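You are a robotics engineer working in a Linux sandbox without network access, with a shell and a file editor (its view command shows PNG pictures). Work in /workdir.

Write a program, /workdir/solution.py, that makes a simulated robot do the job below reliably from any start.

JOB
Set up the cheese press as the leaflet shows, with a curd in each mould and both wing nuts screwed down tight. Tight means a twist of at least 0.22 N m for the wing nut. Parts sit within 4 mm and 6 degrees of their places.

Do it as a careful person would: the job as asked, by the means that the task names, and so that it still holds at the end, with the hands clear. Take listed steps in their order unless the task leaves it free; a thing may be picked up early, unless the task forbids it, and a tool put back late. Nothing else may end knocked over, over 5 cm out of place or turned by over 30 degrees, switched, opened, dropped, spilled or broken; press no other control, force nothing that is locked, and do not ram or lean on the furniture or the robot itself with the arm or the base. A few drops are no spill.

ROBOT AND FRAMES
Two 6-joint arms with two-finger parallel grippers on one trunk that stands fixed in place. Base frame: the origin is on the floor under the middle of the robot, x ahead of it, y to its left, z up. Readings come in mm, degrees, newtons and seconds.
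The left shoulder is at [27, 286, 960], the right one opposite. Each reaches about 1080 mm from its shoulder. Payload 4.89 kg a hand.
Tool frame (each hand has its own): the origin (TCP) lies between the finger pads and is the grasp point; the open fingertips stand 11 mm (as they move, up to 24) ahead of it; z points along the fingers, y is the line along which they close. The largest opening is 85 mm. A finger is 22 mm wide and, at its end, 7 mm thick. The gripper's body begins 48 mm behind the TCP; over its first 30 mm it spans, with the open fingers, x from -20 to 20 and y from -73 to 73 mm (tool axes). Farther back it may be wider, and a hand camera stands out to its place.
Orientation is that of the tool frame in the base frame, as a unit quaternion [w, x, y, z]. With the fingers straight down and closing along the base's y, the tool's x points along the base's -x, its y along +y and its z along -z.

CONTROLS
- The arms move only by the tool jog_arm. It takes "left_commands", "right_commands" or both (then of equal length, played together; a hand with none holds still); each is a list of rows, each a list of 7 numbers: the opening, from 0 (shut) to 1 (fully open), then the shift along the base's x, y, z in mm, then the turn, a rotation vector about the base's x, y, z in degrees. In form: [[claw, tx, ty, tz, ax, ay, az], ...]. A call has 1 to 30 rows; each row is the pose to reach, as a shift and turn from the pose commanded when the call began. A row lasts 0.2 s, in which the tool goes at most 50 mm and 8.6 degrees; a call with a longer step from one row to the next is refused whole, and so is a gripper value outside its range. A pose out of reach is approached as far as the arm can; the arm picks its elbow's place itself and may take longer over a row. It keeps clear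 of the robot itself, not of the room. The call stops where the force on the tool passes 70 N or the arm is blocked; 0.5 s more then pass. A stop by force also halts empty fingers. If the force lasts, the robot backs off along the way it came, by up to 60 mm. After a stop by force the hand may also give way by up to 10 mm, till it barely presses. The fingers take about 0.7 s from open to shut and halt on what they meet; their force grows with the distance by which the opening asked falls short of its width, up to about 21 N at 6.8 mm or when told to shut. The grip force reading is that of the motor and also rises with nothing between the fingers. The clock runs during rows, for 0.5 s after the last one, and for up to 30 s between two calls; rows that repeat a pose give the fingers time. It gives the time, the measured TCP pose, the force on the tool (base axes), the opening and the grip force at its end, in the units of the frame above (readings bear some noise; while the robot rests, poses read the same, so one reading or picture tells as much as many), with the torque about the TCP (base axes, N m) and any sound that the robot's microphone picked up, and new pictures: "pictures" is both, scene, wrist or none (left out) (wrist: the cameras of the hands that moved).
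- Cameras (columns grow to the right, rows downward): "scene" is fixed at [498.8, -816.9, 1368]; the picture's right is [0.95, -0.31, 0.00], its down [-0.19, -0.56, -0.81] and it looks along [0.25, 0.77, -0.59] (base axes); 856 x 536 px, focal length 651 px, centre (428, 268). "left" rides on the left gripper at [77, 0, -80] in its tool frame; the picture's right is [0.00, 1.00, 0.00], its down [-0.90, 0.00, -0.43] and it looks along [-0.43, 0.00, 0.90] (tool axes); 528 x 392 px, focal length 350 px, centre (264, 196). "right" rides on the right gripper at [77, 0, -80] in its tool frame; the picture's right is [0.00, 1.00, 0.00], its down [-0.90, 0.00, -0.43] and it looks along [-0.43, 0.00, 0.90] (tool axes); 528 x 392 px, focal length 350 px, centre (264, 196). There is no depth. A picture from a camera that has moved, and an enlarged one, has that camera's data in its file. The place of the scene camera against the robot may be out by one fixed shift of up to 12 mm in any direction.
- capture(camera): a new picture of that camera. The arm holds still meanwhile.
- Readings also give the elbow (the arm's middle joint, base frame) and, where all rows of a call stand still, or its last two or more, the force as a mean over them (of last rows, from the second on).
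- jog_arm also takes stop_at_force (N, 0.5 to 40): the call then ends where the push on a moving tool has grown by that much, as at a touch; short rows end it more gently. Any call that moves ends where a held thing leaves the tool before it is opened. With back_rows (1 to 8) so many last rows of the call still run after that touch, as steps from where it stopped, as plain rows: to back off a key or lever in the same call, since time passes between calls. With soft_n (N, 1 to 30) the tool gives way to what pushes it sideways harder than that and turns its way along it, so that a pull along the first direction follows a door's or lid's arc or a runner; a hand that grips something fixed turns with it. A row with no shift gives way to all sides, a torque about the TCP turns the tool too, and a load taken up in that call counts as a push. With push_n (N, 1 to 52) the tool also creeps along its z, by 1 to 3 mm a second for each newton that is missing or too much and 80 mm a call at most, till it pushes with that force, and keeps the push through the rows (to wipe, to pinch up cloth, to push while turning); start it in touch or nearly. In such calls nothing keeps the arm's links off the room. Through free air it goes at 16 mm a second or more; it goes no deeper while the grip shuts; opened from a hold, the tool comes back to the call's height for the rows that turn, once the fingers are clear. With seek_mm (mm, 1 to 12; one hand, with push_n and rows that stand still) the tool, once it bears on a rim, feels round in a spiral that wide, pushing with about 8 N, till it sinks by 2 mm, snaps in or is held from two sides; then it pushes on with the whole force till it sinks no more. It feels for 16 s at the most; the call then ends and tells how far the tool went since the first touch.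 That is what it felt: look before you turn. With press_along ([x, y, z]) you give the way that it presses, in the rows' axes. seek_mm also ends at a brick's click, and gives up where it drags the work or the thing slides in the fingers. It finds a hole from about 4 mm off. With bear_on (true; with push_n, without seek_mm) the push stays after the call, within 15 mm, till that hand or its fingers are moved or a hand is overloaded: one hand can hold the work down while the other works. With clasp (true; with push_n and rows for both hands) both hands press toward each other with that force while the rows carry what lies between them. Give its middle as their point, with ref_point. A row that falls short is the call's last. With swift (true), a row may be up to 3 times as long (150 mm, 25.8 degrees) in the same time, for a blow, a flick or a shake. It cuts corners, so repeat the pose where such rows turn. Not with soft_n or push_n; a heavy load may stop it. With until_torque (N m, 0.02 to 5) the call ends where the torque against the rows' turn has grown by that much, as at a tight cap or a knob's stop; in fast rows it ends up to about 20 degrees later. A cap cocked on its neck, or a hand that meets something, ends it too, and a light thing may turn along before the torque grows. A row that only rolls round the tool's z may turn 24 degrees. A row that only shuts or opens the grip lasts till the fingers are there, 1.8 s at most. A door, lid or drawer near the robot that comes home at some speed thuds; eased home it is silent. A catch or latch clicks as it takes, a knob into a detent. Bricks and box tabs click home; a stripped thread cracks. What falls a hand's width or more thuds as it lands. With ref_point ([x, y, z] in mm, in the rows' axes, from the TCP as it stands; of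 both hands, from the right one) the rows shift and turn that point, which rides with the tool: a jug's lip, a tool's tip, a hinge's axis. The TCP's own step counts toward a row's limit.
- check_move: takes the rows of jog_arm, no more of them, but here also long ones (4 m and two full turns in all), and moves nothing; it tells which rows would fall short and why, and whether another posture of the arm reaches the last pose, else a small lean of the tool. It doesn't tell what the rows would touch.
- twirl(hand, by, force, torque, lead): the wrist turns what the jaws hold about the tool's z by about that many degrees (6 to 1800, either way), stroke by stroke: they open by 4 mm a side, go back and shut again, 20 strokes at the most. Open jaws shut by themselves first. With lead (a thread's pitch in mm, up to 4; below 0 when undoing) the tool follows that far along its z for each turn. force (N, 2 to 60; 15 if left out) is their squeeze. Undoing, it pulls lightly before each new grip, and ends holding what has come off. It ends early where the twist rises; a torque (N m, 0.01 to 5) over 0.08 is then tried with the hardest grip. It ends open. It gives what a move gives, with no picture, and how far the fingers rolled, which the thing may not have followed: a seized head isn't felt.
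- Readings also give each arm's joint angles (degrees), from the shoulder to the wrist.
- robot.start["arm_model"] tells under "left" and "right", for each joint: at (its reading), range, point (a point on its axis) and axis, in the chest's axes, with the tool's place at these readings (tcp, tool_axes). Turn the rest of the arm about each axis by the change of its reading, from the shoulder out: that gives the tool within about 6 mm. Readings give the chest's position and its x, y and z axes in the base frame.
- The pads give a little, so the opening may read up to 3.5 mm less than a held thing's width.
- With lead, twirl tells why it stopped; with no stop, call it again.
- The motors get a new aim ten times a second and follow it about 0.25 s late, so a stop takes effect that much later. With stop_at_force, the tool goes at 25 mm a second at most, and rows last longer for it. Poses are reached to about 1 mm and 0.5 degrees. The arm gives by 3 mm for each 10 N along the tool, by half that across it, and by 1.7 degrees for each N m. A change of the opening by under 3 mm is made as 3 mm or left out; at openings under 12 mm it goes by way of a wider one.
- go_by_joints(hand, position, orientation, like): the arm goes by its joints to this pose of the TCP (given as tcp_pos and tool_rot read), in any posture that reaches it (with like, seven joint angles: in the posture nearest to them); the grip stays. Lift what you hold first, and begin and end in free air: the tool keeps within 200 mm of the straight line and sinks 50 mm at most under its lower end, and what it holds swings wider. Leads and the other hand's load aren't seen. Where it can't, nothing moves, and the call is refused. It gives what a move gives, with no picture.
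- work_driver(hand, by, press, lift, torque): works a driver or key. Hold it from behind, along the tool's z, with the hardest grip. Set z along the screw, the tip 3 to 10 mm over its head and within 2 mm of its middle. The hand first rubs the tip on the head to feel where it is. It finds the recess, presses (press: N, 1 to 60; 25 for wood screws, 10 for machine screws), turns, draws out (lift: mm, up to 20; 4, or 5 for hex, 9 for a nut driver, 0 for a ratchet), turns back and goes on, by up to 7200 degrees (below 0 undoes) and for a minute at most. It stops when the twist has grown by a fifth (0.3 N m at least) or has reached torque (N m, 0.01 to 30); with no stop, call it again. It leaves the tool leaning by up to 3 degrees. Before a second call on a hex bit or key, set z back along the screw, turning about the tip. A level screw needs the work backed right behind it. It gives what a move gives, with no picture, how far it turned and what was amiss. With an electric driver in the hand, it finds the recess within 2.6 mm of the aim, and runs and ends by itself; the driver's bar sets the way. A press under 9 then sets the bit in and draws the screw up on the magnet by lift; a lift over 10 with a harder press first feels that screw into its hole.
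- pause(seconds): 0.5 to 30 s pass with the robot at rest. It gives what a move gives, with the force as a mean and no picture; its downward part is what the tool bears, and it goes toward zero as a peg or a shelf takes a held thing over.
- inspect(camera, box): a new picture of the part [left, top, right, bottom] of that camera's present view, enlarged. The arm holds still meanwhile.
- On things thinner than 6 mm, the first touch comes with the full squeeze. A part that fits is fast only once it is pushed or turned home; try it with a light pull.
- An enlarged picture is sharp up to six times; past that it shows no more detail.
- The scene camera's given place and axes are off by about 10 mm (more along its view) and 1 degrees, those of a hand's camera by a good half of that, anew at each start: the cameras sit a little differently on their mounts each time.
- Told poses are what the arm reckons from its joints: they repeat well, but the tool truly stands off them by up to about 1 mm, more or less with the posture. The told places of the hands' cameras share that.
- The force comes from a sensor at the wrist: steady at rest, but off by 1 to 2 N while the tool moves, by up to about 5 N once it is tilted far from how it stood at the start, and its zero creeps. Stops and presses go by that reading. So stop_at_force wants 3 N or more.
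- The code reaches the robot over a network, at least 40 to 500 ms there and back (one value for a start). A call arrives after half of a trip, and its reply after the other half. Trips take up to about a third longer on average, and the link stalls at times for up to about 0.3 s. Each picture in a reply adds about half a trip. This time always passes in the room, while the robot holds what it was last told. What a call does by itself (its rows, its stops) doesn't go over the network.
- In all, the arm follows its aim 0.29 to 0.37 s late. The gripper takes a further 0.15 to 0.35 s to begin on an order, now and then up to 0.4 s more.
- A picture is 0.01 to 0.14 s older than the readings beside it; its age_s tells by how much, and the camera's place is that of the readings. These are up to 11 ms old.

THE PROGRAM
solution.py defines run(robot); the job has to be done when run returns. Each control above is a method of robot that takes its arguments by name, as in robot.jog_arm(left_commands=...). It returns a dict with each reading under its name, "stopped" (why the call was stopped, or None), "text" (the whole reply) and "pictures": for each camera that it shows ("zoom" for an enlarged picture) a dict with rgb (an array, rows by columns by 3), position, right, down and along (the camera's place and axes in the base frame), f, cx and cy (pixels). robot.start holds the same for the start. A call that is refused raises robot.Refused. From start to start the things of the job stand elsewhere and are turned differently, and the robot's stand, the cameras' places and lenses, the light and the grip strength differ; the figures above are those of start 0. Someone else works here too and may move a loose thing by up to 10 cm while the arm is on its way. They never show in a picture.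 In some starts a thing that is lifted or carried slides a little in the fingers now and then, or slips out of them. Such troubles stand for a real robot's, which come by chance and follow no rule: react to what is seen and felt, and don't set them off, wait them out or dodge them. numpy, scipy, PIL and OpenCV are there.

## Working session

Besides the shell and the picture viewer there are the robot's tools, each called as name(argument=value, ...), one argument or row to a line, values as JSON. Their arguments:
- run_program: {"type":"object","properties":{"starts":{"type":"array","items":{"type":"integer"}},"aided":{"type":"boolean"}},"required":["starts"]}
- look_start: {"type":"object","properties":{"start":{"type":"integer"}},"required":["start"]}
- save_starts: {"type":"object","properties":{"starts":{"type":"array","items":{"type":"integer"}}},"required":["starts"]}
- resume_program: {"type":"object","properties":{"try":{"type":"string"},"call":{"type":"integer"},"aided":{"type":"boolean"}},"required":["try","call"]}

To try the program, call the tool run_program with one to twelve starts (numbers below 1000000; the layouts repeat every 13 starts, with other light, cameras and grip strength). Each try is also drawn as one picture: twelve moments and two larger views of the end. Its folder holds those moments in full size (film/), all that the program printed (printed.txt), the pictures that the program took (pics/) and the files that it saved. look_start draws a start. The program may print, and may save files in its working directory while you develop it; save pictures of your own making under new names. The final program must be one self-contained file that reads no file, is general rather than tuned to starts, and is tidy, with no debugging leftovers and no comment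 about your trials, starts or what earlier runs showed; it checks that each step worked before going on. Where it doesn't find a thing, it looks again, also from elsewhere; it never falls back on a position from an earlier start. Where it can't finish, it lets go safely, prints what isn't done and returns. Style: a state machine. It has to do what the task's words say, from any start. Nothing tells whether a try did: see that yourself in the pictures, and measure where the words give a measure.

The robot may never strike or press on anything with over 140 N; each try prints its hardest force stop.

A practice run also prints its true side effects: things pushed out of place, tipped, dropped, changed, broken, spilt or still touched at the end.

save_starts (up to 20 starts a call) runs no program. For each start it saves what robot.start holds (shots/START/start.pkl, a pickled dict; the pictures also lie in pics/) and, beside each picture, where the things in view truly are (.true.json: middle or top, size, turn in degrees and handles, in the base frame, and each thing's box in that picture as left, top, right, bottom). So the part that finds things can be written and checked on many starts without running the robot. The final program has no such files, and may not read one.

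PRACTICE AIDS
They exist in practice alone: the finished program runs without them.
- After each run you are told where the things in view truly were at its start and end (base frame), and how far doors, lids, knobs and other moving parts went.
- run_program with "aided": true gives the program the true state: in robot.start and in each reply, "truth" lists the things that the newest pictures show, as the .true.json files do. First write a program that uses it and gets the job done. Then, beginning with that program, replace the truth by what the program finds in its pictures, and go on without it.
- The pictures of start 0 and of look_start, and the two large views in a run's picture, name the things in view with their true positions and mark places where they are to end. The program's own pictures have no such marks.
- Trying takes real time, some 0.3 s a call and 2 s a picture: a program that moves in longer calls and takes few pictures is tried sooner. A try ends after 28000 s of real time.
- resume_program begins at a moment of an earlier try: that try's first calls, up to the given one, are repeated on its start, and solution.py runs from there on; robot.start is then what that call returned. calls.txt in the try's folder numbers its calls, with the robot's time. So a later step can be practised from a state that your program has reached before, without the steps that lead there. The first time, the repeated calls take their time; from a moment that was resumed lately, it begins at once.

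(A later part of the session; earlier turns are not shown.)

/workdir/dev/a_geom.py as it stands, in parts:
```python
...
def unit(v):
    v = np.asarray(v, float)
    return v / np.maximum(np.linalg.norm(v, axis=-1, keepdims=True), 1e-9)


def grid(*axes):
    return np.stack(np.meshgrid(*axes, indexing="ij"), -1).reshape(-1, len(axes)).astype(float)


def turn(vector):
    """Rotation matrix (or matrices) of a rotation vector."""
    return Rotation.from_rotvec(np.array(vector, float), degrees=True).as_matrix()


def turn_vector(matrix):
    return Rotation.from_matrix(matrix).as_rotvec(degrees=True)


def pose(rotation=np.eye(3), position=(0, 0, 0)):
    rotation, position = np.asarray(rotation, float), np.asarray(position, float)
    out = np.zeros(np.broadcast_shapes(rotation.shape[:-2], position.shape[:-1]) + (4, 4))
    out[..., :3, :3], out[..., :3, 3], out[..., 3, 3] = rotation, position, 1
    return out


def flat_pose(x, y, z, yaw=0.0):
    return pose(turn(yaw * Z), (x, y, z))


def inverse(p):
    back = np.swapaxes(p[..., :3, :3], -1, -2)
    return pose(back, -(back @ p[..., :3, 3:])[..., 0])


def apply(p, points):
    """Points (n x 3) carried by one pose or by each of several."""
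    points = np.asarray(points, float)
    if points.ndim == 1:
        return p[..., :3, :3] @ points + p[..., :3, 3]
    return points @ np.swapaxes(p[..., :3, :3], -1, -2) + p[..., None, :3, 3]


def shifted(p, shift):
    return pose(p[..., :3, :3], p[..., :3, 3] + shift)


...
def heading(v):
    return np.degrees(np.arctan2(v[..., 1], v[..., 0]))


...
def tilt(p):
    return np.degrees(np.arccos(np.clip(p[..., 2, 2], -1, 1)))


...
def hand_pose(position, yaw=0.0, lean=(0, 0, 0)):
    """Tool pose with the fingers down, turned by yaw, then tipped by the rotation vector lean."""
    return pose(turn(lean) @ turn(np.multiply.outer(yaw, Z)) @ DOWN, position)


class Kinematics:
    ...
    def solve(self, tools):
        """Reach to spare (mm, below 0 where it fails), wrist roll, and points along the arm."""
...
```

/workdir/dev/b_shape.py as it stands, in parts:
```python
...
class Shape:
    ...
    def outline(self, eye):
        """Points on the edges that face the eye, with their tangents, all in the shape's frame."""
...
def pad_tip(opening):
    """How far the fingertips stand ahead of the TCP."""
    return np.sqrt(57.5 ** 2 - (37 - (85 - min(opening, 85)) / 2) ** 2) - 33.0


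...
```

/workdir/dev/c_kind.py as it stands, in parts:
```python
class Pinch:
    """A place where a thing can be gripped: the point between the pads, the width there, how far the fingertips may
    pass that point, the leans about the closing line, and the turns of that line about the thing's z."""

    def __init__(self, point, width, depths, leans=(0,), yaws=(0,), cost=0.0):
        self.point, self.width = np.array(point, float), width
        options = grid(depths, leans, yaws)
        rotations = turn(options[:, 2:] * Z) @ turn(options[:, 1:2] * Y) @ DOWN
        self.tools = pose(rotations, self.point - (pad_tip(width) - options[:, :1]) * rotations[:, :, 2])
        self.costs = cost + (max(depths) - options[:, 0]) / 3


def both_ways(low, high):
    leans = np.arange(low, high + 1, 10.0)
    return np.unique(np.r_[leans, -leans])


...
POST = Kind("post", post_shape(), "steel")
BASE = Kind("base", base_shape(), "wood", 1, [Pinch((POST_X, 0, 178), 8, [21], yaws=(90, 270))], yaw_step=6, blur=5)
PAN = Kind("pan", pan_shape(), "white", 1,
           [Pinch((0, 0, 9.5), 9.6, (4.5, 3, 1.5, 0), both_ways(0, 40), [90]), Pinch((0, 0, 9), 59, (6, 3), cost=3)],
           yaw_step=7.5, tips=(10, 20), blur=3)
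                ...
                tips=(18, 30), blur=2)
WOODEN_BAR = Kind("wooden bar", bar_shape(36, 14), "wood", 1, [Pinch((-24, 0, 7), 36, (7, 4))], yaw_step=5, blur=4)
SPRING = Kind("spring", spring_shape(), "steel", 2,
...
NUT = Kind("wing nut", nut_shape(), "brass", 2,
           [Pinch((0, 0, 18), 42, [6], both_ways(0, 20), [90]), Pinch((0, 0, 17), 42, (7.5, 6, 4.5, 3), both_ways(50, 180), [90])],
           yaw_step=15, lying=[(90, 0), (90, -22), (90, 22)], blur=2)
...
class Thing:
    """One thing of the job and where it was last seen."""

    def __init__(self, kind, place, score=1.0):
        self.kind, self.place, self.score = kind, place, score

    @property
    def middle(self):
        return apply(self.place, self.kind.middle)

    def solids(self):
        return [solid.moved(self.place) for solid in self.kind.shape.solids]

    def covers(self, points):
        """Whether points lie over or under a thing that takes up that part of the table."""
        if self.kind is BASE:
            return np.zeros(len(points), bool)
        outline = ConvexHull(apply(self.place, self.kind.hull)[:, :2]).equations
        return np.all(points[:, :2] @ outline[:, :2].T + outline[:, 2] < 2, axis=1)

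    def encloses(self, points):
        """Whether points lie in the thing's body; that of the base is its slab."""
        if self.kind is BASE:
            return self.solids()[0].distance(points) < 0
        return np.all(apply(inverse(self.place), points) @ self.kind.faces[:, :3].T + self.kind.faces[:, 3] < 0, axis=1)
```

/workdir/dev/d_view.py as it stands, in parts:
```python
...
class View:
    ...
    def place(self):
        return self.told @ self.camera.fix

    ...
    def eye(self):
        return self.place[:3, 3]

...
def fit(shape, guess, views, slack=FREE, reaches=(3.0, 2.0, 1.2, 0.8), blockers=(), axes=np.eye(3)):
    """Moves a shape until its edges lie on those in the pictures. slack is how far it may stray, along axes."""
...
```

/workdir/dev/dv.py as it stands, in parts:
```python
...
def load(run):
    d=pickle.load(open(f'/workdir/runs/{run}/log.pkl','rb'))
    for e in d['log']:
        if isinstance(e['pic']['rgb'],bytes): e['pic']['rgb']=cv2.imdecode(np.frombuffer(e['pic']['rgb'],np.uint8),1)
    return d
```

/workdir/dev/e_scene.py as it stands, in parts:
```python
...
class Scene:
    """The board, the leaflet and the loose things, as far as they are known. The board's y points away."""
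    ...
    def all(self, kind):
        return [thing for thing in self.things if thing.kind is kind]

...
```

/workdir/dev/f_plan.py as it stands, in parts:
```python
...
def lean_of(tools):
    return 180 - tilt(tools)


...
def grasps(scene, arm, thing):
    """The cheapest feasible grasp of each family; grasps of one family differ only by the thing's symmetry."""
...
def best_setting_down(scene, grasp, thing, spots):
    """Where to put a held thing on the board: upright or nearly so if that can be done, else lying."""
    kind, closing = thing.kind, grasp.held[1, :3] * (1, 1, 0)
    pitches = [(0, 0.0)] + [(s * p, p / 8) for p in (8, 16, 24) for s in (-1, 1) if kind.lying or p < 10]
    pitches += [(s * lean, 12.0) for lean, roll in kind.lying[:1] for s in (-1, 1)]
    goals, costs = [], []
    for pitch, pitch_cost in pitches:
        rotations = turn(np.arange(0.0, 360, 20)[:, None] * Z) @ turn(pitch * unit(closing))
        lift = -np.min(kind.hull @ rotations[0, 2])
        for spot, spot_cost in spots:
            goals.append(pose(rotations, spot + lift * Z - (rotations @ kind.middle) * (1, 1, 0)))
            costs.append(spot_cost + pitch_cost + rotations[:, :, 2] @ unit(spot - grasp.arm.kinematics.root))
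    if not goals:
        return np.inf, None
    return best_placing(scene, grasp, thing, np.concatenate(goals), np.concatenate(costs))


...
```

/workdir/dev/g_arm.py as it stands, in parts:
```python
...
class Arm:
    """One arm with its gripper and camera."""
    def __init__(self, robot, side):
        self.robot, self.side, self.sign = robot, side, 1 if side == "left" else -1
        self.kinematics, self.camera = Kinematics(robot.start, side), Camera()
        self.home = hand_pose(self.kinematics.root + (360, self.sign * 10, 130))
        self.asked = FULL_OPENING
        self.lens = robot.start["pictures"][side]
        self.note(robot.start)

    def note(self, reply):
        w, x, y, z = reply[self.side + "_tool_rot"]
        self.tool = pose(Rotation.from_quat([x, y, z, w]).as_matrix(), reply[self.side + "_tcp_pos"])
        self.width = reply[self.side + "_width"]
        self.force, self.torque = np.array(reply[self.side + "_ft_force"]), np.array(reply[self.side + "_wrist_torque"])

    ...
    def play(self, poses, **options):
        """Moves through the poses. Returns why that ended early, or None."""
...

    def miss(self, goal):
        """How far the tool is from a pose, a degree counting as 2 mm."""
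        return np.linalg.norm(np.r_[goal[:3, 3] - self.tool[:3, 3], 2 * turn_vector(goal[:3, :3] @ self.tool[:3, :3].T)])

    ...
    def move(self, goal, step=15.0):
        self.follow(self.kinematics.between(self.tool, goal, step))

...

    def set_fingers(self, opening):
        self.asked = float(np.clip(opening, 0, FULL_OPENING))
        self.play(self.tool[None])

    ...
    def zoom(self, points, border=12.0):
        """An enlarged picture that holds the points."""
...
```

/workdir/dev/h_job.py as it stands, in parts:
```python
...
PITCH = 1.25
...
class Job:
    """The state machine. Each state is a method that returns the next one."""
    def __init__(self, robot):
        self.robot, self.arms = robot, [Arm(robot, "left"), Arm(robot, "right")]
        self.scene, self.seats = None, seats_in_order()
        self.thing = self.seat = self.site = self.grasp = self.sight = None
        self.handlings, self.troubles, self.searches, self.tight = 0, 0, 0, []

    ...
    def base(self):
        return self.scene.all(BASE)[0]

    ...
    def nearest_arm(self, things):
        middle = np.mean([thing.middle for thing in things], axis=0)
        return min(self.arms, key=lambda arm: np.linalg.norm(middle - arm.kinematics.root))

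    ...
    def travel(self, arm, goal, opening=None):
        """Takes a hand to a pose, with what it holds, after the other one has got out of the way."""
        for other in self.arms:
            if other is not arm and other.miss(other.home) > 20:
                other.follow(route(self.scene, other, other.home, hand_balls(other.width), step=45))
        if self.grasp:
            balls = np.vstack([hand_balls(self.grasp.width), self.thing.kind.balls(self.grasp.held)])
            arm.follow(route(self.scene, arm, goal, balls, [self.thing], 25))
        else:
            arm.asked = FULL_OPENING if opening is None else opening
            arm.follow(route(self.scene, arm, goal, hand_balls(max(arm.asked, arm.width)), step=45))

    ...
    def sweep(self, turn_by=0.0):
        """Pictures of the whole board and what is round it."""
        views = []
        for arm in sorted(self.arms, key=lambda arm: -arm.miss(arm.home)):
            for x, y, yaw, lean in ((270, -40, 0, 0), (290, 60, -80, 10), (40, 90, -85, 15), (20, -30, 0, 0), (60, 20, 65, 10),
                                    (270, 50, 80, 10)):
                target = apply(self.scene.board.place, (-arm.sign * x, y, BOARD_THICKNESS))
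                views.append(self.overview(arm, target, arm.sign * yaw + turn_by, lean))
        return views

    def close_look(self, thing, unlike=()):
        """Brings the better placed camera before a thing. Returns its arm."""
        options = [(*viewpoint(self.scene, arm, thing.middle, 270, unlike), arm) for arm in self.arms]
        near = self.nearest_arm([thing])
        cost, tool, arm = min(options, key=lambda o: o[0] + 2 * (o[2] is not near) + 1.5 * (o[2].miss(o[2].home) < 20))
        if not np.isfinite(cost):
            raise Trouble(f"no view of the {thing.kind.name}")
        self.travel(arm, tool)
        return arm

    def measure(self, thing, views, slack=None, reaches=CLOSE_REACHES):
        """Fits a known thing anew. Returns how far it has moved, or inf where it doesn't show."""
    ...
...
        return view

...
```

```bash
        self.scene.things.remove(self.thing)
        self.lost.append(self.thing)
        return self.choose

    def goal(self, seat):
        """Where a part belongs: on the base, in the pan or in a mould, each as last seen."""
        host = {MOULD: PAN, CURD: MOULD, FOLLOWER: MOULD}.get(seat.kind)
        goal = self.base.place @ pose(position=(seat.x, 0, seat.z))
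        for other in self.seats:
            if other.kind is host and other.x in (0, seat.x):
                return shifted(goal, (other.thing.place[:3, 3] - apply(self.base.place, (other.x, 0, 0))) * (1, 1, 0)), other.thing
        return goal, None

    def final_placing(self, grasp):
        """Cost and tool pose for putting the thing straight where it belongs."""
        kind = self.thing.kind
        if kind is BASE:
            return best_placing(self.scene, grasp, self.thing, self.site @ kind.spins, most_lean=20)
        if not self.seat:
            return np.inf, None
        spins = MOULD.spins if kind is NUT else kind.spins
        floor = self.base.place[2, 3] + self.seat.z + self.seat.depth + 2.5 if kind is CURD else -np.inf
        return best_placing(self.scene, grasp, self.thing, self.goal(self.seat)[0] @ spins, 0.0,
                            self.seat.depth + 8, floor, self.seat.most_lean)

    def spots(self, arms):
        reserved = [] if self.site is None else Thing(BASE, self.site).solids()
        return free_spots(self.scene, arms, self.thing, reserved)

    def plan_grasp(self):
        """The best grasp that takes the thing to its place or, failing that, to a better one on the board."""
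        options = sorted((g for arm in self.arms for g in grasps(self.scene, arm, self.thing)), key=lambda g: g.cost)
        spots = {arm: self.spots([arm]) for arm in self.arms}
        for placing in (self.final_placing, lambda g: best_setting_down(self.scene, g, self.thing, spots[g.arm])):
            best, least = None, np.inf
            for grasp in options:
                cost = grasp.cost + placing(grasp)[0] if grasp.cost < least else np.inf
                if cost < least:
                    best, least = grasp, cost
            if best:
                return best
        raise Trouble(f"no way to take the {self.thing.kind.name}")

    def take(self):
        """Grips the thing and lifts it."""
        self.handlings += 1
        thing, grasp = self.thing, self.plan_grasp()
        arm, before = grasp.arm, thing.place
        self.travel(arm, backed(grasp.tool, BACK_OFF), grasp.opening)
        view = arm.zoom(apply(thing.place, thing.kind.hull))
        if self.measure(Thing(thing.kind, before), [view]) > 5 and False:
            return self.forget
        if self.scene.refine(thing.kind, before, [view], CLOSE_REACHES, (2, 2, 1, 2, 2, 3), [thing]).score < 0.3:
            return self.forget
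        self.measure(thing, [v for v in self.sight if v.camera is arm.camera] + [view])
        tool = shifted(grasp.tool, thing.middle - apply(before, thing.kind.middle))
        left = arm.feel(tool, 5)
        if left is not None and left > 2.5:
            arm.move(backed(tool, BACK_OFF))
            raise Trouble(f"the fingers met something on their way round the {thing.kind.name}")
        arm.set_fingers(grasp.width - 2.5 if thing.kind is CURD else 0)
        if not -6 < arm.width - grasp.width < 3:
            arm.set_fingers(max(arm.width + 8, grasp.opening))
            arm.move(backed(tool, BACK_OFF))
            raise Trouble(f"the fingers did not shut on the {thing.kind.name}")
        self.grasp = grasp
        arm.move(shifted(arm.tool, (15 if thing.kind is BASE else 25) * Z), 6)
        return self.carry

    def measure_held(self, view):
        """Finds how the thing sits in the fingers; it may have slid or turned."""
        grasp, kind, tool = self.grasp, self.thing.kind, view.tool
        if grasp.arm.width < grasp.width - 6:
            raise Trouble(f"the {kind.name} has left the fingers")
        expected, pinch = tool @ grasp.held, apply(tool, (0, 0, pad_tip(grasp.width) - 7))
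        shifts = grid(np.arange(-12, 13, 1.5), [0], np.arange(-6, 19, 1.5)) @ tool[:3, :3].T
        guesses = []
        for pitch in (-20, -10, 0, 10, 20):
            place = turned_about(expected, pitch * tool[:3, 1], pinch)
            edges, seen = view.edge_match(kind.shape, place, shifts, 1.2)
            scores = edges / (seen + 0.1)
            guesses.append((scores.max(), shifted(place, shifts[np.argmax(scores)])))
        loose = 5 if kind is NUT else 1.2
        fits = [fit(kind.shape, guess, [view], (4, 0.7, 4, loose, 5, loose), CLOSE_REACHES[1:], (), tool[:3, :3])
                for guess in (expected, max(guesses, key=lambda g: g[0])[1])]
        best = fits[1] if fits[1].support > fits[0].support + 0.06 else fits[0]
        if best.support < 0.35:
            raise Trouble(f"the {kind.name} doesn't show in the fingers")
        grasp.held, self.thing.place = inverse(tool) @ best.place, best.place

    def look_at_held(self, also=np.zeros((0, 3))):
        arm = self.grasp.arm
        view = arm.zoom(np.vstack([apply(arm.tool @ self.grasp.held, self.thing.kind.hull), also]), 15)
        self.measure_held(view)
        return view

    def carry(self):
        """Sees how the thing is held and decides where it can go."""
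        self.look_at_held()
        cost, tool = self.final_placing(self.grasp)
        if not np.isfinite(cost):
            return self.set_aside
        if self.thing.kind is BASE:
            return self.set_down(tool)
        self.travel(self.grasp.arm, shifted(tool, (self.seat.z + self.seat.depth + 8 + self.base.place[2, 3] - (tool @ self.grasp.held)[2, 3]) * Z))
        return self.fit_in

    def set_aside(self):
        """Puts the thing on a free spot of the board, from where it can be taken in a better way."""
        arm = self.grasp.arm
        user = self.nearest_arm([self.base] + self.loose(self.thing.kind))
        cost, tool = best_setting_down(self.scene, self.grasp, self.thing, self.spots([arm, user]) or self.spots([arm]))
        if not np.isfinite(cost):
            raise Trouble(f"no place to put the {self.thing.kind.name}")
        return self.set_down(tool)

    def set_down(self, tool):
        thing, grasp, arm = self.thing, self.grasp, self.grasp.arm
        self.travel(arm, shifted(tool, 20 * Z))
        self.look_at_held()
        gap = self.scene.gap(thing.kind, thing.place, leave_out=thing)[0]
        arm.feel(shifted(arm.tool, -(gap + 6) * Z), 6 if thing.kind is BASE else 3, 9)
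        self.let_go()
        self.scene.level(thing, 40)
        arm.move(backed(arm.tool, BACK_OFF))
        return self.check_set_down

    def let_go(self):
        arm = self.grasp.arm
        self.thing.place = arm.tool @ self.grasp.held
        arm.set_fingers(self.grasp.opening)
        self.grasp = None

    def check_set_down(self):
        """Sees where the thing has come to stand."""
        thing = self.thing
        arm = self.close_look(thing)
        views = [arm.zoom(apply(thing.place, thing.kind.hull), 25)]
        if thing.kind is BASE:
            arm = self.close_look(thing, [views[0].place[:3, 2]])
            views.append(arm.zoom(apply(thing.place, thing.kind.hull), 25))
        if self.measure(thing, views, reaches=(8, 6, 4) + CLOSE_REACHES) > 20:
            return self.forget
        return self.choose

    def aim(self):
        """Measures the held part and its seat in one picture. Returns the tool pose that seats the part."""
        seat, grasp, arm = self.seat, self.grasp, self.grasp.arm
        self.thing.place = arm.tool @ grasp.held
        before = self.base.place
        if self.measure(self.base, [arm.look()], (3, 3, 0.05, 0.02, 0.02, 1.5)) < np.inf:
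            for thing in self.placed():
                thing.place = self.base.place @ inverse(before) @ thing.place
        goal, host = self.goal(seat)
        if seat.z > 100:
            posts = [self.base.place @ pose(position=(x, 0, 0)) for x in ((seat.x,) if seat.x else (-POST_X, POST_X))]
            post = min(posts, key=lambda place: apart(place, arm.tool @ MOUNT))
            view = self.look_at_held(apply(post, POST.hull))
            found = fit(POST.shape, post, [view], (1.5, 1.5, 0.05, 0.02, 0.02, 0.02), CLOSE_REACHES[1:], self.thing.solids())
            if found.support > 0.5 and found.count > 15:
                goal = shifted(goal, found.place[:3, 3] - post[:3, 3])
        else:
            view = self.look_at_held(apply(goal, MOULD.hull))
            if host:
                self.measure(host, [view], (1.5, 1.5, 0.05, 0.02, 0.02, 1), CLOSE_REACHES[1:])
                goal = self.goal(seat)[0]
        place = self.thing.place
        upright = turn(shortest_turn(place[:3, 2], Z)) @ place[:3, :3]
        if seat.kind.round or seat.kind is NUT:
            goal = pose(upright, goal[:3, 3])
        elif upright[:, 0] @ goal[:3, 0] < 0:
            goal = goal @ pose(turn(180 * Z))
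        return goal @ inverse(grasp.held)

    def fit_in(self):
        """Lines the part up over its seat, lowers it until it rests, and lets go."""
        seat, grasp, arm = self.seat, self.grasp, self.grasp.arm
        for attempt in range(3):
            for _ in range(3):
                tool = self.aim()
                over = shifted(tool, (seat.depth + 6) * Z)
                far = arm.miss(over) > 7
                if far and not np.isfinite(rate(arm, tool[None], [over[None]], grasp.balls - (0, 0, 0, 3), self.scene.obstacles([self.thing] + self.placed()))[0]):
                    return self.set_aside
                arm.move(over, 5)
                if not far:
                    break
            if seat.kind is CURD:
                lowest = apply(tool, grasp.balls[:, :3])[:, 2].min()
                drop = max(self.base.place[2, 3] + seat.z + seat.depth + 2.5 - lowest, 0)
                left = arm.feel(shifted(tool, drop * Z), 5)
                seated = left is None or left < 15
            else:
                left = arm.feel(shifted(tool, -3 * Z), 5, 6)
                seated = left is None or left < 3 + min(0.45 * seat.depth, 4)
            if seated:
                self.let_go()
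                arm.move(backed(arm.tool, BACK_OFF + 10))
                self.thing.place = tool @ grasp.held
                self.sight = arm
                return self.check_fitted
            print(f"The {seat.kind.name} stuck {left:.1f} mm over its seat.")
            arm.move(over, 5)
        return self.set_aside

    def check_fitted(self):
        """Looks whether the part sits where it belongs."""
        thing, goal = self.thing, self.thing.place
        view = self.sight.zoom(apply(thing.place, thing.kind.hull))
        moved = self.measure(thing, [view], (2, 2, 2, 1.5, 1.5, 2))
        print(f"The {thing.kind.name} is in, {moved:.1f} mm off.")
        thing.place = pose(goal[:3, :3] if thing.kind.round else turn(shortest_turn(thing.place[:3, 2], Z)) @ thing.place[:3, :3], np.r_[thing.place[:2, 3], goal[2, 3]])
        self.seat.thing = thing
        return self.choose

    def screw_down(self):
        return self.finish

    def recover(self):
        return None

    def finish(self):
        return None


def run(robot):
    Job(robot).run()
E
python - <<'E'
s=open('/workdir/dev/h_job.py').read()
s=s.replace('''        if self.measure(Thing(thing.kind, before), [view]) > 5 and False:
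            return self.forget
''','')
open('/workdir/dev/h_job.py','w').write(s)
s=open('/workdir/dev/c_kind.py').read()
s=s.replace('''(90, -22), (90, 22)], blur=2)
''','''(90, -22), (90, 22)], blur=2)
PARTS = (RED_BAR, WOODEN_BAR, PAN, MOULD, CURD, NUT, SPRING, FOLLOWER)
''')
open('/workdir/dev/c_kind.py','w').write(s)
s=open('/workdir/dev/e_scene.py').read()
s=s.replace('''    def ground(self, points):''','''    def ground(self, points, leave_out=None):''').replace('''        for base in self.all(BASE):
            heights = np.where(within(base.place, BASE_HALF, points), base.place[2, 3] + BASE_TOP, heights)''','''        for base in self.all(BASE):
            if base is not leave_out:
                heights = np.where(within(base.place, BASE_HALF, points), base.place[2, 3] + BASE_TOP, heights)''')
s=s.replace("def gap(self, kind, place, shifts=NO_SHIFT):","def gap(self, kind, place, shifts=NO_SHIFT, leave_out=None):").replace("return np.min(points[..., 2] - self.ground(points), axis=1)\n",'''return np.min(points[..., 2] - self.ground(points, leave_out), axis=1)

    def level(self, thing, most=3.0):
        """A thing that is tipped by less than most is taken to stand level on the ground."""
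        place = thing.place
        if 0.5 < tilt(place) < most:
            foot = apply(place, thing.kind.hull)
            place = turned_about(place, shortest_turn(place[:3, 2], Z), foot[np.argmin(foot[:, 2])])
            thing.place = shifted(place, (self.ground(place[:3, 3], thing) - place[2, 3]) * Z) if most > 3 else place

    def set_top_outward(self, thing):
        """Of a lying thing whose ends look alike, the top is the end away from the board that it tipped off."""
        if thing.kind.reversible and tilt(thing.place) > 60:
            across, axis = (apply(inverse(self.board.place), p)[:2] for p in (thing.middle, thing.middle + thing.place[:3, 2]))
            if np.max(np.abs(axis) - BOARD_HALF) < np.max(np.abs(across) - BOARD_HALF):
                thing.place = turned_about(thing.place, 180 * thing.place[:3, 0], thing.middle)
''')
open('/workdir/dev/e_scene.py','w').write(s)
E
cat > t8.py <<'E'
import sys,time
exec(''.join(open('/workdir/dev/'+f).read() for f in('a_geom.py','b_shape.py','c_kind.py','d_view.py','e_scene.py','f_plan.py','g_arm.py','h_job.py','x_id.py')))
KN={'cheese press base':BASE,'red top bar':RED_BAR,'wooden press bar':WOODEN_BAR,'whey pan':PAN,'cheese mould':MOULD,'fresh curd':CURD,'wing nut':NUT,'press spring':SPRING,'press follower':FOLLOWER,'cheese press leaflet':LEAFLET}
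L=pickle.load(open('layouts.pkl','rb'))
class R: pass
def scene_of(s):
    d=load(('005' if 1<=s<=4 else '006')+'_start%d'%s)
    t=[t for t in d['truth'] if 'board' in t['name']][0]; sc=Scene(flat_pose(*t['centre'][:2],730,t['yaw']))
    for t in L[s]+[t for t in d['truth'] if 'leaflet' in t['name']][:1]:
        if t['name'] not in KN: continue
        k=KN[t['name']]
        if k is LEAFLET and sc.all(k): continue
        Rm=turn(t['yaw']*Z)
        if t['tilt']>60: Rm=Rm@turn(90*X)
        elif t['tilt']>3:
            q=apply(inverse(sc.board.place),t['centre'])[:2]; i=np.argmax(np.abs(q)-BOARD_HALF); Rm=turn(t['tilt']*np.cross(Z,np.sign(q[i])*sc.board.place[:3,i]))@Rm
        th=Thing(k,pose(Rm,t['centre']-Rm@k.middle)); sc.set_top_outward(th); sc.things.append(th)
    return sc
for s in map(int,sys.argv[1:]):
    r=R(); r.start=pickle.load(open(f'../shots/{s}/start.pkl','rb')); j=Job(r); j.scene=scene_of(s); j.lost=[]; out=[]; t0=time.time()
    for it in range(40):
        st=j.choose()
        if st!=j.locate: break
        th=j.thing
        try: g=j.plan_grasp()
        except Trouble as e: out.append('!!'+str(e)+str(th.middle)); break
        arm=g.arm; arm.tool=shifted(g.tool,25*Z)
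        c,tool=j.final_placing(g); fin=np.isfinite(c)
        if not fin: c,tool=best_setting_down(j.scene,g,th,j.spots([arm]))
        rt=route(j.scene,arm,shifted(tool,(j.seat.depth+8 if fin and j.seat else 20)*Z),np.vstack([hand_balls(g.width),th.kind.balls(g.held)]),[th],25)
        th.place=tool@g.held
        out.append('%s%s(%s %.0f>%.0f c%.0f/%.0f)'%(th.kind.name[:4],'' if fin else '~%.0f'%tilt(th.place),arm.side[0],lean_of(g.tool),lean_of(tool),g.cost,c)+(str(th.place[:2,3].round())+'%.0f'%heading(th.place[:3,0]) if th.kind is BASE else ''))
        j.scene.level(th,40 if not fin else 3)
        if fin and j.seat: j.seat.thing=th; th.place[2,3]=742+j.seat.z
    print(s,' '.join(out),'%.0fs'%(time.time()-t0))
E
export OMP_NUM_THREADS=1 OPENBLAS_NUM_THREADS=1; (python t8.py 0 1 2 3 4 5 > /tmp/a.txt 2>&1 &  python t8.py 6 7 8 9 10 11 12 > /tmp/b.txt 2>&1; wait; cat /tmp/a.txt /tmp/b.txt)
```

```text
0 base(r 0>0 c0/0)[ 758. -109.]-118 pan(l 0>0 c1/0) moul(l 0>0 c0/0) moul(l 0>0 c0/0) curd(r 0>0 c0/0) curd(l 0>0 c0/0) foll(l 0>0 c0/1) foll(l 0>0 c0/0) wood(r 0>0 c0/0) spri(r 0>0 c0/0) spri(r 10>10 c0/1) red (r 0>0 c0/0) wing~0(r 30>60 c4/4) wing(r 0>0 c0/0) wing~8(r 30>52 c4/3) wing(r 0>0 c0/0) 11s
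1 curd~0(l 0>0 c0/3) base(r 0>0 c0/0)[ 795. -100.]-90 pan(l 30>30 c5/2) moul(l 10>10 c0/0) moul(l 10>10 c0/0) curd(r 10>10 c0/1) curd(l 0>0 c0/1) foll(l 10>10 c0/0) foll(l 6>20 c1/1) wood(r 0>0 c0/0) spri(r 0>0 c0/0) spri(r 0>0 c0/0) red (r 6>0 c4/0) wing~0(r 30>60 c4/4) wing(r 0>0 c0/0) wing~0(r 30>60 c4/3) wing(r 0>0 c0/0) 13s
2 base(l 0>0 c0/0)[757.  34.]121 pan(l 4>0 c6/0) moul(l 0>0 c0/0) moul(l 0>0 c0/0) curd(l 0>0 c0/0) curd(l 0>0 c0/0) foll(l 0>0 c0/0) foll(l 31>0 c1/0) wood(r 0>0 c0/0) spri(l 0>0 c0/0) spri(r 0>0 c0/0) red (r 0>0 c0/0) wing~0(r 30>60 c4/3) wing(r 0>0 c0/0) wing~0(r 30>60 c4/3) wing(r 0>0 c0/0) 15s
3 base(l 0>0 c0/0)[805.  20.]120 pan(l 0>0 c2/0) moul(l 0>0 c0/0) moul~0(l 40>50 c2/3) moul(l 0>0 c0/0) curd(l 0>0 c0/0) curd(l 0>0 c0/0) foll(l 26>0 c1/0) foll~0(l 18>50 c1/3) foll(l 0>0 c0/0) wood(r 0>0 c0/1) spri(r 20>20 c1/1) spri(r 10>10 c0/1) red (r 0>0 c1/1) wing~0(r 30>60 c4/4) wing(r 10>10 c0/0) wing~0(r 30>60 c4/3) wing(r 10>10 c0/0) 16s
4 base(l 0>0 c0/0)[755. -40.]90 pan(l 10>10 c3/0) moul(l 0>0 c0/0) moul(l 0>0 c0/0) curd(l 0>0 c0/0) curd(l 0>0 c0/0) foll(l 0>0 c0/0) foll(l 30>0 c1/0) wood(r 0>0 c0/0) spri(r 0>0 c0/0) spri~90(r 20>20 c3/16) spri~0(r 30>60 c3/4) spri(r 0>0 c0/0) red (r 0>0 c1/0) wing~0(r 30>60 c4/5) wing(r 0>0 c0/0) wing~0(r 30>60 c4/3) wing(r 0>0 c0/0) 13s
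5 base(l 0>0 c0/0)[715. -10.]-90 pan(l 10>10 c1/0) moul(l 0>0 c0/0) moul~0(l 40>50 c2/4) moul(l 0>0 c0/0) curd(l 0>0 c0/0) curd(l 0>0 c0/0) foll(l 0>0 c0/0) foll(l 0>0 c0/0) wood(r 0>0 c0/0) spri(r 0>0 c1/0) spri(l 0>0 c0/0) red (r 0>0 c0/0) wing~0(r 30>60 c4/3) wing(r 0>0 c0/0) !!no way to take the wing nut[ 955. -184.  740.] 14s
6 base(l 0>0 c0/0)[ 745. -100.]-90 !!no way to take the pan[1001.   90.  748.] 0s
7 foll~0(l 0>0 c0/1) base(r 0>0 c1/0)[750. -23.]-90 pan(l 0>0 c0/0) moul(l 0>0 c0/0) moul(l 0>0 c0/0) curd(l 0>0 c0/0) curd~0(l 40>50 c2/3) curd(l 0>0 c0/0) foll(l 0>0 c0/0) foll(l 0>0 c1/0) wood(r 0>0 c0/0) spri(r 0>0 c1/0) spri(r 20>20 c1/1) red (r 0>0 c1/0) wing~24(r 0>66 c2/8) wing(r 0>0 c0/0) wing~0(r 30>60 c4/3) wing(r 0>0 c0/0) 15s
8 base(l 0>0 c0/0)[744. -77.]-120 pan(l 0>0 c0/0) moul(l 0>0 c0/0) moul(l 0>0 c0/0) curd(l 0>0 c0/0) curd(l 0>0 c0/0) foll(l 0>0 c0/0) foll(l 0>0 c0/0) wood(r 0>0 c0/0) spri(r 0>0 c0/0) spri~90(r 10>10 c1/15) spri~0(r 30>60 c3/5) spri(r 0>0 c0/0) red (r 0>0 c0/0) wing~0(r 30>60 c4/4) wing(r 0>0 c0/0) wing~0(r 30>60 c4/3) wing(r 0>0 c0/0) 16s
9 base(l 0>0 c0/0)[ 735. -100.]-105 pan(l 0>0 c1/0) moul(l 0>0 c0/0) moul(l 0>0 c0/0) curd(l 0>0 c0/0) curd~0(l 50>40 c2/2) curd(l 0>0 c0/0) foll(l 0>0 c0/0) foll(l 0>0 c0/0) wood(r 0>0 c0/0) spri(r 10>10 c0/1) spri~90(r 10>10 c1/15) spri~0(r 30>60 c3/3) spri(r 0>0 c0/0) red (r 0>0 c0/0) wing~8(r 30>52 c4/5) wing(r 0>0 c0/0) wing~8(r 30>52 c4/4) wing(r 0>0 c0/0) 16s
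10 base(l 0>0 c0/0)[745. -20.]-90 pan(l 9>0 c1/0) moul(l 0>0 c0/0) moul(l 0>0 c0/0) curd(l 0>0 c0/0) curd(l 0>0 c0/0) foll(l 0>0 c0/0) foll(l 13>20 c1/1) wood(r 0>0 c0/0) spri(r 0>0 c0/0) spri(r 0>0 c1/0) red (r 0>0 c1/0) wing~24(r 0>66 c1/8) wing(r 0>0 c0/0) wing~8(r 20>62 c3/4) wing(r 0>0 c0/0) 9s
11 pan(l 10>10 c1/0) moul(r 0>0 c0/0) moul(l 0>0 c0/0) curd(r 0>0 c0/0) curd(r 0>0 c0/0) foll(l 10>10 c0/0) foll(l 0>0 c0/0) wood(r 0>0 c0/0) spri(r 0>0 c0/0) spri(r 0>0 c0/0) red (r 0>0 c0/0) !!no way to take the wing nut[ 958. -293.  739.] 9s
12 base(r 0>0 c0/0)[ 739. -122.]-88 pan(l 10>10 c1/0) moul(l 0>0 c0/1) moul~0(l 40>50 c2/3) moul(l 0>0 c0/0) curd(r 10>10 c0/1) curd~0(l 50>40 c2/2) curd(l 0>0 c0/0) foll(r 0>0 c0/0) foll(l 10>10 c0/0) wood(r 0>0 c0/0) spri(r 0>0 c0/0) spri(r 0>0 c0/0) red (r 0>0 c1/0) wing~16(r 10>64 c2/7) wing(r 0>0 c0/0) wing~0(r 30>60 c4/3) wing(r 0>0 c0/0) 14s
```

```bash
cd /workdir/dev; python - <<'E'
s=open('c_kind.py').read()
s=s.replace('''    pass that point, the leans about the closing line, and the turns of that line about the thing's z."""

    def __init__(self, point, width, depths, leans=(0,), yaws=(0,), cost=0.0):''','''    pass that point, the leans about the closing line, and the ways of that line as turns from the thing's y."""

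    def __init__(self, point, width, depths, leans=(0,), turns=(0,), axis=Z, cost=0.0):''')
s=s.replace('''        options = grid(depths, leans, yaws)
        rotations = turn(options[:, 2:] * Z) @''','''        options = grid(depths, leans, turns)
        rotations = turn(options[:, 2:] * axis) @''')
s=s.replace("yaws=(90, 270)","turns=(90, 270)")
s=s.replace("(4.5, 3, 1.5, 0), both_ways(0, 40), [90])","(4.5, 3, 1.5, 0, -2, -4.5), both_ways(0, 50), [90])")
s=s.replace('''both_ways(50, 180), [90])],
''','''both_ways(50, 180), [90]),
            Pinch((0, 0, 10.5), 21, (7, 5.5, 4), both_ways(0, 50), (90, -90), X, cost=2)],
''')
open('c_kind.py','w').write(s)
s=open('f_plan.py').read()
a=s.index("    kind, closing = thing.kind"); b=s.index("        lift = -np.min")
s=s[:a]+'''    kind, closing = thing.kind, unit(grasp.held[1, :3] * (1, 1, 0))
    pitches = [(0 * X, 0.0)] + [(s * p * closing, p / 8) for p in (8, 16, 24) for s in (-1, 1) if kind.lying or p < 10]
    pitches += [(s * lean * (closing if kind.round else X), 12.0) for lean, roll in kind.lying[:1] for s in (-1, 1)]
    goals, costs = [], []
    for pitch, pitch_cost in pitches:
        rotations = turn(np.arange(0.0, 360, 20)[:, None] * Z) @ turn(pitch)
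'''+s[b:]
open('f_plan.py','w').write(s)
s=open('g_arm.py').read()
s=s.replace('''    def miss(self, goal):''','''    @property
    def parked(self):
        return self.miss(self.home) < 20

    def miss(self, goal):''')
s=s.replace('''    def set_fingers(self''','''    def roll(self, angle, rate, sink=0.0, **options):
        """Turns the upright hand about its own axis, clockwise from above, sinking as it goes."""
        count = int(np.ceil(abs(angle) / rate))
        share = np.arange(1, count + 1)[:, None] / max(count, 1)
        return self.play(shifted(self.tool @ pose(turn(share * angle * Z)), -share * sink * Z), **options) if count else None

    def set_fingers(self''')
open('g_arm.py','w').write(s)
s=open('h_job.py').read()
s=s.replace("other.miss(other.home) > 20:","not other.parked:").replace("key=lambda arm: -arm.miss(arm.home))","key=lambda arm: arm.parked)").replace("1.5 * (o[2].miss(o[2].home) < 20))","1.5 * o[2].parked)")
s=s.replace('''        options = sorted((g for arm in self.arms for g in grasps(self.scene, arm, self.thing)), key=lambda g: g.cost)
''','''        options = [grasp for arm in self.arms for grasp in grasps(self.scene, arm, self.thing)]
        for grasp in options:
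            grasp.cost += 1.5 * grasp.arm.parked
        options.sort(key=lambda grasp: grasp.cost)
''')
s=s.replace('''        self.look_at_held()
        gap = self.scene.gap''','''        thing.place = arm.tool @ grasp.held
        gap = self.scene.gap''')
a=s.index("    def screw_down(self):"); b=s.index("def run(robot)")
s=s[:a]+'''    def wing_grip(self, arm, nut):
        """The upright tool pose that takes a nut by its wing tips with the wrist wound back, and the turn left to it."""
        tools = hand_pose(apply(nut.place, (0, 0, 13 + pad_tip(42))), heading(nut.place[:3, 0]) + np.array([90, -90]))
        rolls = arm.kinematics.solve(tools)[1]
        best = np.argmin(np.where(rolls > -160, rolls, np.inf))
        return tools[best], min(180.0, 160 - rolls[best])

    def screw(self, nut, limit):
        arm = self.nearest_arm([nut]) if all(a.parked for a in self.arms) else [a for a in self.arms if not a.parked][0]
        tool, angle = self.wing_grip(arm, nut)
        self.travel(arm, shifted(tool, 35 * Z), 56)
        self.measure(nut, [arm.zoom(apply(nut.place, NUT.hull))], (2, 2, 3, 0.3, 0.3, 10))
        arm.feel(self.wing_grip(arm, nut)[0], 5)
        for stroke in range(30):
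            self.measure(nut, [arm.zoom(apply(nut.place, NUT.hull))], (1, 1, 2, 0.3, 0.3, 10))
            tool, angle = self.wing_grip(arm, nut)
            if arm.miss(tool) > 1.2:
                arm.move(tool)
            zero = arm.torque[2]
            arm.set_fingers(0)
            held = inverse(arm.tool) @ nut.place
            stopped = arm.roll(angle, 15, PITCH * angle / 360 + 0.8, until_torque=limit)
            print(stroke, 'z', (inverse(self.base.place) @ nut.place)[:3, 3].round(1), 'twist', round(arm.torque[2] - zero, 2), arm.force, arm.width, stopped and stopped[:90])
            nut.place = flat_pose(*nut.place[:3, 3], heading((arm.tool @ held)[:3, 0]))
            arm.set_fingers(56)
            if stopped:
                break
            tool = self.wing_grip(arm, nut)[0]
            arm.roll(arm.kinematics.solve(tool)[1] - arm.kinematics.solve(arm.tool)[1], 23)
        arm.move(shifted(arm.tool, 40 * Z))

    def screw_down(self):
        for seat in self.seats[-2:]:
            self.screw(seat.thing, 0.15)
        return self.finish

    def recover(self):
        return None

    def finish(self):
        return None


'''+s[b:]
open('h_job.py','w').write(s)
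E
cat > x_dbg.py <<'E'


# ---- development only
import pickle, time, traceback, os
np.set_printoptions(precision=1, suppress=True, linewidth=200)
_log = open('log.txt', 'w'); _print = print; _S = dict(n=0, calls=0, t=0, truth=[], job=None)
def log(*a): _print('[%d %.0fs]' % (_S['calls'], _S['t']), *a, file=_log, flush=True)
def print(*a): log('**', *a)
def _draw(view, shape, place, tag, blockers=()):
    im = view.rgb.copy()
    for u in view.outline(shape, place, blockers)[1]: cv2.circle(im, tuple(np.round(u * 16).astype(int)), 16, (255, 0, 255), -1, cv2.LINE_AA, 4)
    _S['n'] += 1; os.makedirs('ov', exist_ok=True); cv2.putText(im, '%d %s' % (_S['n'], tag), (4, 14), 0, .5, (0, 255, 0))
    cv2.imwrite('ov/%03d.jpg' % _S['n'], im[..., ::-1]); return _S['n']
_KN = {'base': 'press base', 'pan': 'pan', 'mould': 'mould', 'curd': 'curd', 'follower': 'follower', 'wooden bar': 'wooden', 'spring': 'spring', 'red bar': 'red', 'wing nut': 'nut', 'leaflet': 'leaflet'}
def _err(thing):
    T = [t for t in _S['truth'] if _KN.get(thing.kind.name, '?') in t['name']]
    if not T: return ''
    t = min(T, key=lambda t: np.linalg.norm(t['centre'] - thing.middle)); return 'ERR %s tilt %s' % (thing.middle - t['centre'], t['tilt'])
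class _Robot:
    def __init__(s, r): s.r = r; s.start = r.start; s.Refused = r.Refused
    def __getattr__(s, k):
        def f(**kw):
            out = getattr(s.r, k)(**kw); _S['calls'] += 1; _S['t'] = out.get('t', _S['t'])
            if out.get('truth'): _S['truth'] = out['truth']
            extra = [l[:160] for l in out['text'].split('\n') if ('sound' in l or 'heard' in l or 'microphone' in l)]
            if out.get('stopped') or extra:
                h = 'left' if 'left_commands' in kw else 'right'
                log('   stop:', str(out['stopped'])[:110], out.get(h + '_ft_force'), extra or '')
            return out
        return f
_refine = Scene.refine
def refine(self, kind, guess, views, reaches, slack, leave_out=(), axes=np.eye(3)):
    out = _refine(self, kind, guess, views, reaches, slack, leave_out, axes)
    if leave_out and (reaches[-1] < 1 or out.score < .45):
        n = _draw(views[-1], kind.shape, out.place, '%s %.2f' % (kind.name, out.score), self.solids(leave_out))
        log('   fit#%d' % n, kind.name, '%.2f' % out.score, 'moved', out.middle - apply(guess, kind.middle), 'tilt %.1f' % tilt(out.place), _err(out))
    return out
Scene.refine = refine
_mh = Job.measure_held
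def measure_held(self, view):
    old = self.grasp.held
    try: _mh(self, view)
    finally:
        k = self.thing.kind; place = view.tool @ self.grasp.held; f = fit(k.shape, place, [view], (.01,) * 6, (.6,))
        n = _draw(view, k.shape, place, 'held %.2f' % f.support)
        log('   held#%d' % n, k.name, '%.2f' % f.support, 'w', self.grasp.arm.width, 'd', apply(self.grasp.held, k.middle) - apply(old, k.middle), turn_vector(self.grasp.held[:3, :3] @ old[:3, :3].T), _err(self.thing))
Job.measure_held = measure_held
_search = Scene.search
def search(self, kind, views, wanted, margin=130, near=None):
    out = _search(self, kind, views, wanted, margin, near)
    log('   search', kind.name, wanted, [('%.2f' % t.score, t.middle.round().tolist(), round(float(tilt(t.place)))) for t in out], 'rest %.2f' % self.rest)
    return out
Scene.search = search
_feel = Arm.feel
def feel(self, goal, force, slow=5.0):
    out = _feel(self, goal, force, slow); log('   feel left', None if out is None else round(out, 1), self.force); return out
Arm.feel = feel
def _state(name):
    f = getattr(Job, name)
    def g(self, *a):
        if name == 'choose':
            r, S = self.robot, [x.robot for x in self.arms]
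            self.robot = None
            for x in self.arms: x.robot = None
            self.sight = None
            class P(pickle.Pickler):
                def persistent_id(s, o):
                    if isinstance(o, Kind): return [k for k, v in globals().items() if v is o][0]
                def reducer_override(s, o):
                    if type(o).__name__ in ('Job', 'Arm', 'Scene', 'Thing', 'Seat', 'Camera', 'Kinematics', 'Grasp'): return (dict, ({'__cls': type(o).__name__},), None, None, iter(o.__dict__.items()))
                    return NotImplemented
            os.makedirs('st', exist_ok=True); P(open('st/%d.pkl' % (_S['calls']), 'wb')).dump(self)
            self.robot = r
            for x in self.arms: x.robot = r
        else: log(name.upper(), self.thing.kind.name if self.thing else '', self.thing.middle if self.thing else '')
        return f(self, *a)
    setattr(Job, name, g)
for _n in ('survey', 'seek', 'choose', 'locate', 'take', 'carry', 'set_aside', 'set_down', 'check_set_down', 'fit_in', 'check_fitted', 'screw_down', 'recover', 'finish'): _state(_n)
_pg = Job.plan_grasp
def plan_grasp(self):
    g = _pg(self); log('   grasp', g.arm.side, 'lean %.0f cost %.1f' % (lean_of(g.tool), g.cost), g.tool[:3, 3], g.width, g.opening); return g
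Job.plan_grasp = plan_grasp
def run(robot):
    t0 = time.time(); r = _Robot(robot)
    try:
        if RESUME:
            class U(pickle.Unpickler):
                def persistent_load(s, k): return globals()[k]
            done = {}
            def back(o):
                if isinstance(o, list): return [back(x) for x in o]
                if isinstance(o, dict) and '__cls' in o:
                    if id(o) not in done:
                        done[id(o)] = x = object.__new__(globals()[o['__cls']]); x.__dict__.update({k: back(v) for k, v in o.items() if k != '__cls'})
                    return done[id(o)]
                return o
            job = back(U(open('/workdir/runs/%s/st/%d.pkl' % RESUME, 'rb')).load()); job.robot = r; _S['calls'] = RESUME[1]
            for a in job.arms: a.robot = r
            job.survey = job.choose
        else: job = Job(r)
        job.run()
        _print('placed', sum(bool(s.thing) for s in job.seats), 'troubles', job.troubles, 'handlings', job.handlings, 'real %.0f' % (time.time() - t0))
    except Exception:
        log(traceback.format_exc()); _print(traceback.format_exc()[-700:])
E
cat > build.sh <<'E'
#!/bin/bash
# build.sh [final | run call]
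cd /workdir/dev
cat a_geom.py b_shape.py c_kind.py d_view.py e_scene.py f_plan.py g_arm.py h_job.py > ../solution.py
if [ "$1" != final ]; then cat x_dbg.py >> ../solution.py; if [ -n "$1" ]; then echo "RESUME=('$1',$2)" >> ../solution.py; else echo "RESUME=None" >> ../solution.py; fi; fi
E
chmod +x build.sh; ./build.sh; export OMP_NUM_THREADS=1 OPENBLAS_NUM_THREADS=1; python t8.py 5 6 11 | grep -o -E '(pan|wing|!!)[^ ]* [^ ]* [^ ]*' | tr '\n' ' '
```

```text
pan(l 10>10 c1/0) wing~0(r 30>60 c4/3) wing(r 0>0 c0/0) !!no way to wing nut[ 955. pan(l 20>40 c5/2) wing~0(r 30>60 c4/3) wing(r 0>0 c0/0) wing~90(r 10>10 c4/14) wing~0(r 30>60 c4/3) wing(r 0>0 c0/0) pan(l 10>10 c1/0) !!no way to wing nut[ 958. 
```

run_program(
  starts=[0],
  aided=true,
)

```text
start 0: the program ran to its end; ended at 1267 s after 799 calls; force stops 0; side effects: none; picture: runs/010_start0/film.png
truly, at the start (base frame, mm): cheese press base middle [823.0, -83.0, 839.0], turned -164.0 degrees; whey pan middle [896.0, 125.0, 750.0], turned -88.0 degrees; cheese mould middle [696.0, 168.0, 771.0], turned 144.0 degrees; fresh curd middle [703.0, 61.0, 766.0], turned 173.0 degrees; press follower middle [780.0, 248.0, 761.0], turned 16.0 degrees; press spring middle [702.0, -288.0, 757.0], turned 72.0 degrees; cheese mould middle [806.0, 131.0, 771.0], turned 131.0 degrees; fresh curd middle [710.0, 252.0, 766.0], turned 100.0 degrees; press follower middle [906.0, 273.0, 761.0], turned 161.0 degrees; press spring middle [950.0, -280.0, 757.0], turned 129.0 degrees; wooden press bar middle [826.0, -352.0, 758.0], turned -88.0 degrees; red top bar middle [906.0, -349.0, 757.0], turned -88.0 degrees; wing nut middle [690.0, -407.0, 751.0], turned 97.0 degrees; wing nut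 middle [753.0, -380.0, 751.0], turned -142.0 degrees; blue work board middle [798.0, -98.0, 740.0], turned -88.0 degrees
truly, at the end (base frame, mm): cheese press base middle [755.0, -99.0, 839.0], turned -113.0 degrees; whey pan middle [755.0, -100.0, 778.0], turned -113.0 degrees; cheese mould middle [767.0, -71.0, 803.0], turned 30.0 degrees; press follower middle [742.0, -130.0, 841.0], turned 123.0 degrees; cheese mould middle [742.0, -129.0, 803.0], turned 95.0 degrees; fresh curd middle [767.0, -72.0, 798.0], turned -103.0 degrees; press follower middle [767.0, -71.0, 841.0], turned 63.0 degrees; wooden press bar middle [754.0, -99.0, 867.0], turned -113.0 degrees; wing nut middle [689.0, -403.0, 751.0], turned 97.0 degrees; wing nut middle [775.0, -404.0, 754.0], turned -53.0 degrees; blue work board middle [798.0, -98.0, 740.0], turned -88.0 degrees
placed 11 troubles 1 handlings 30 real 1609
```

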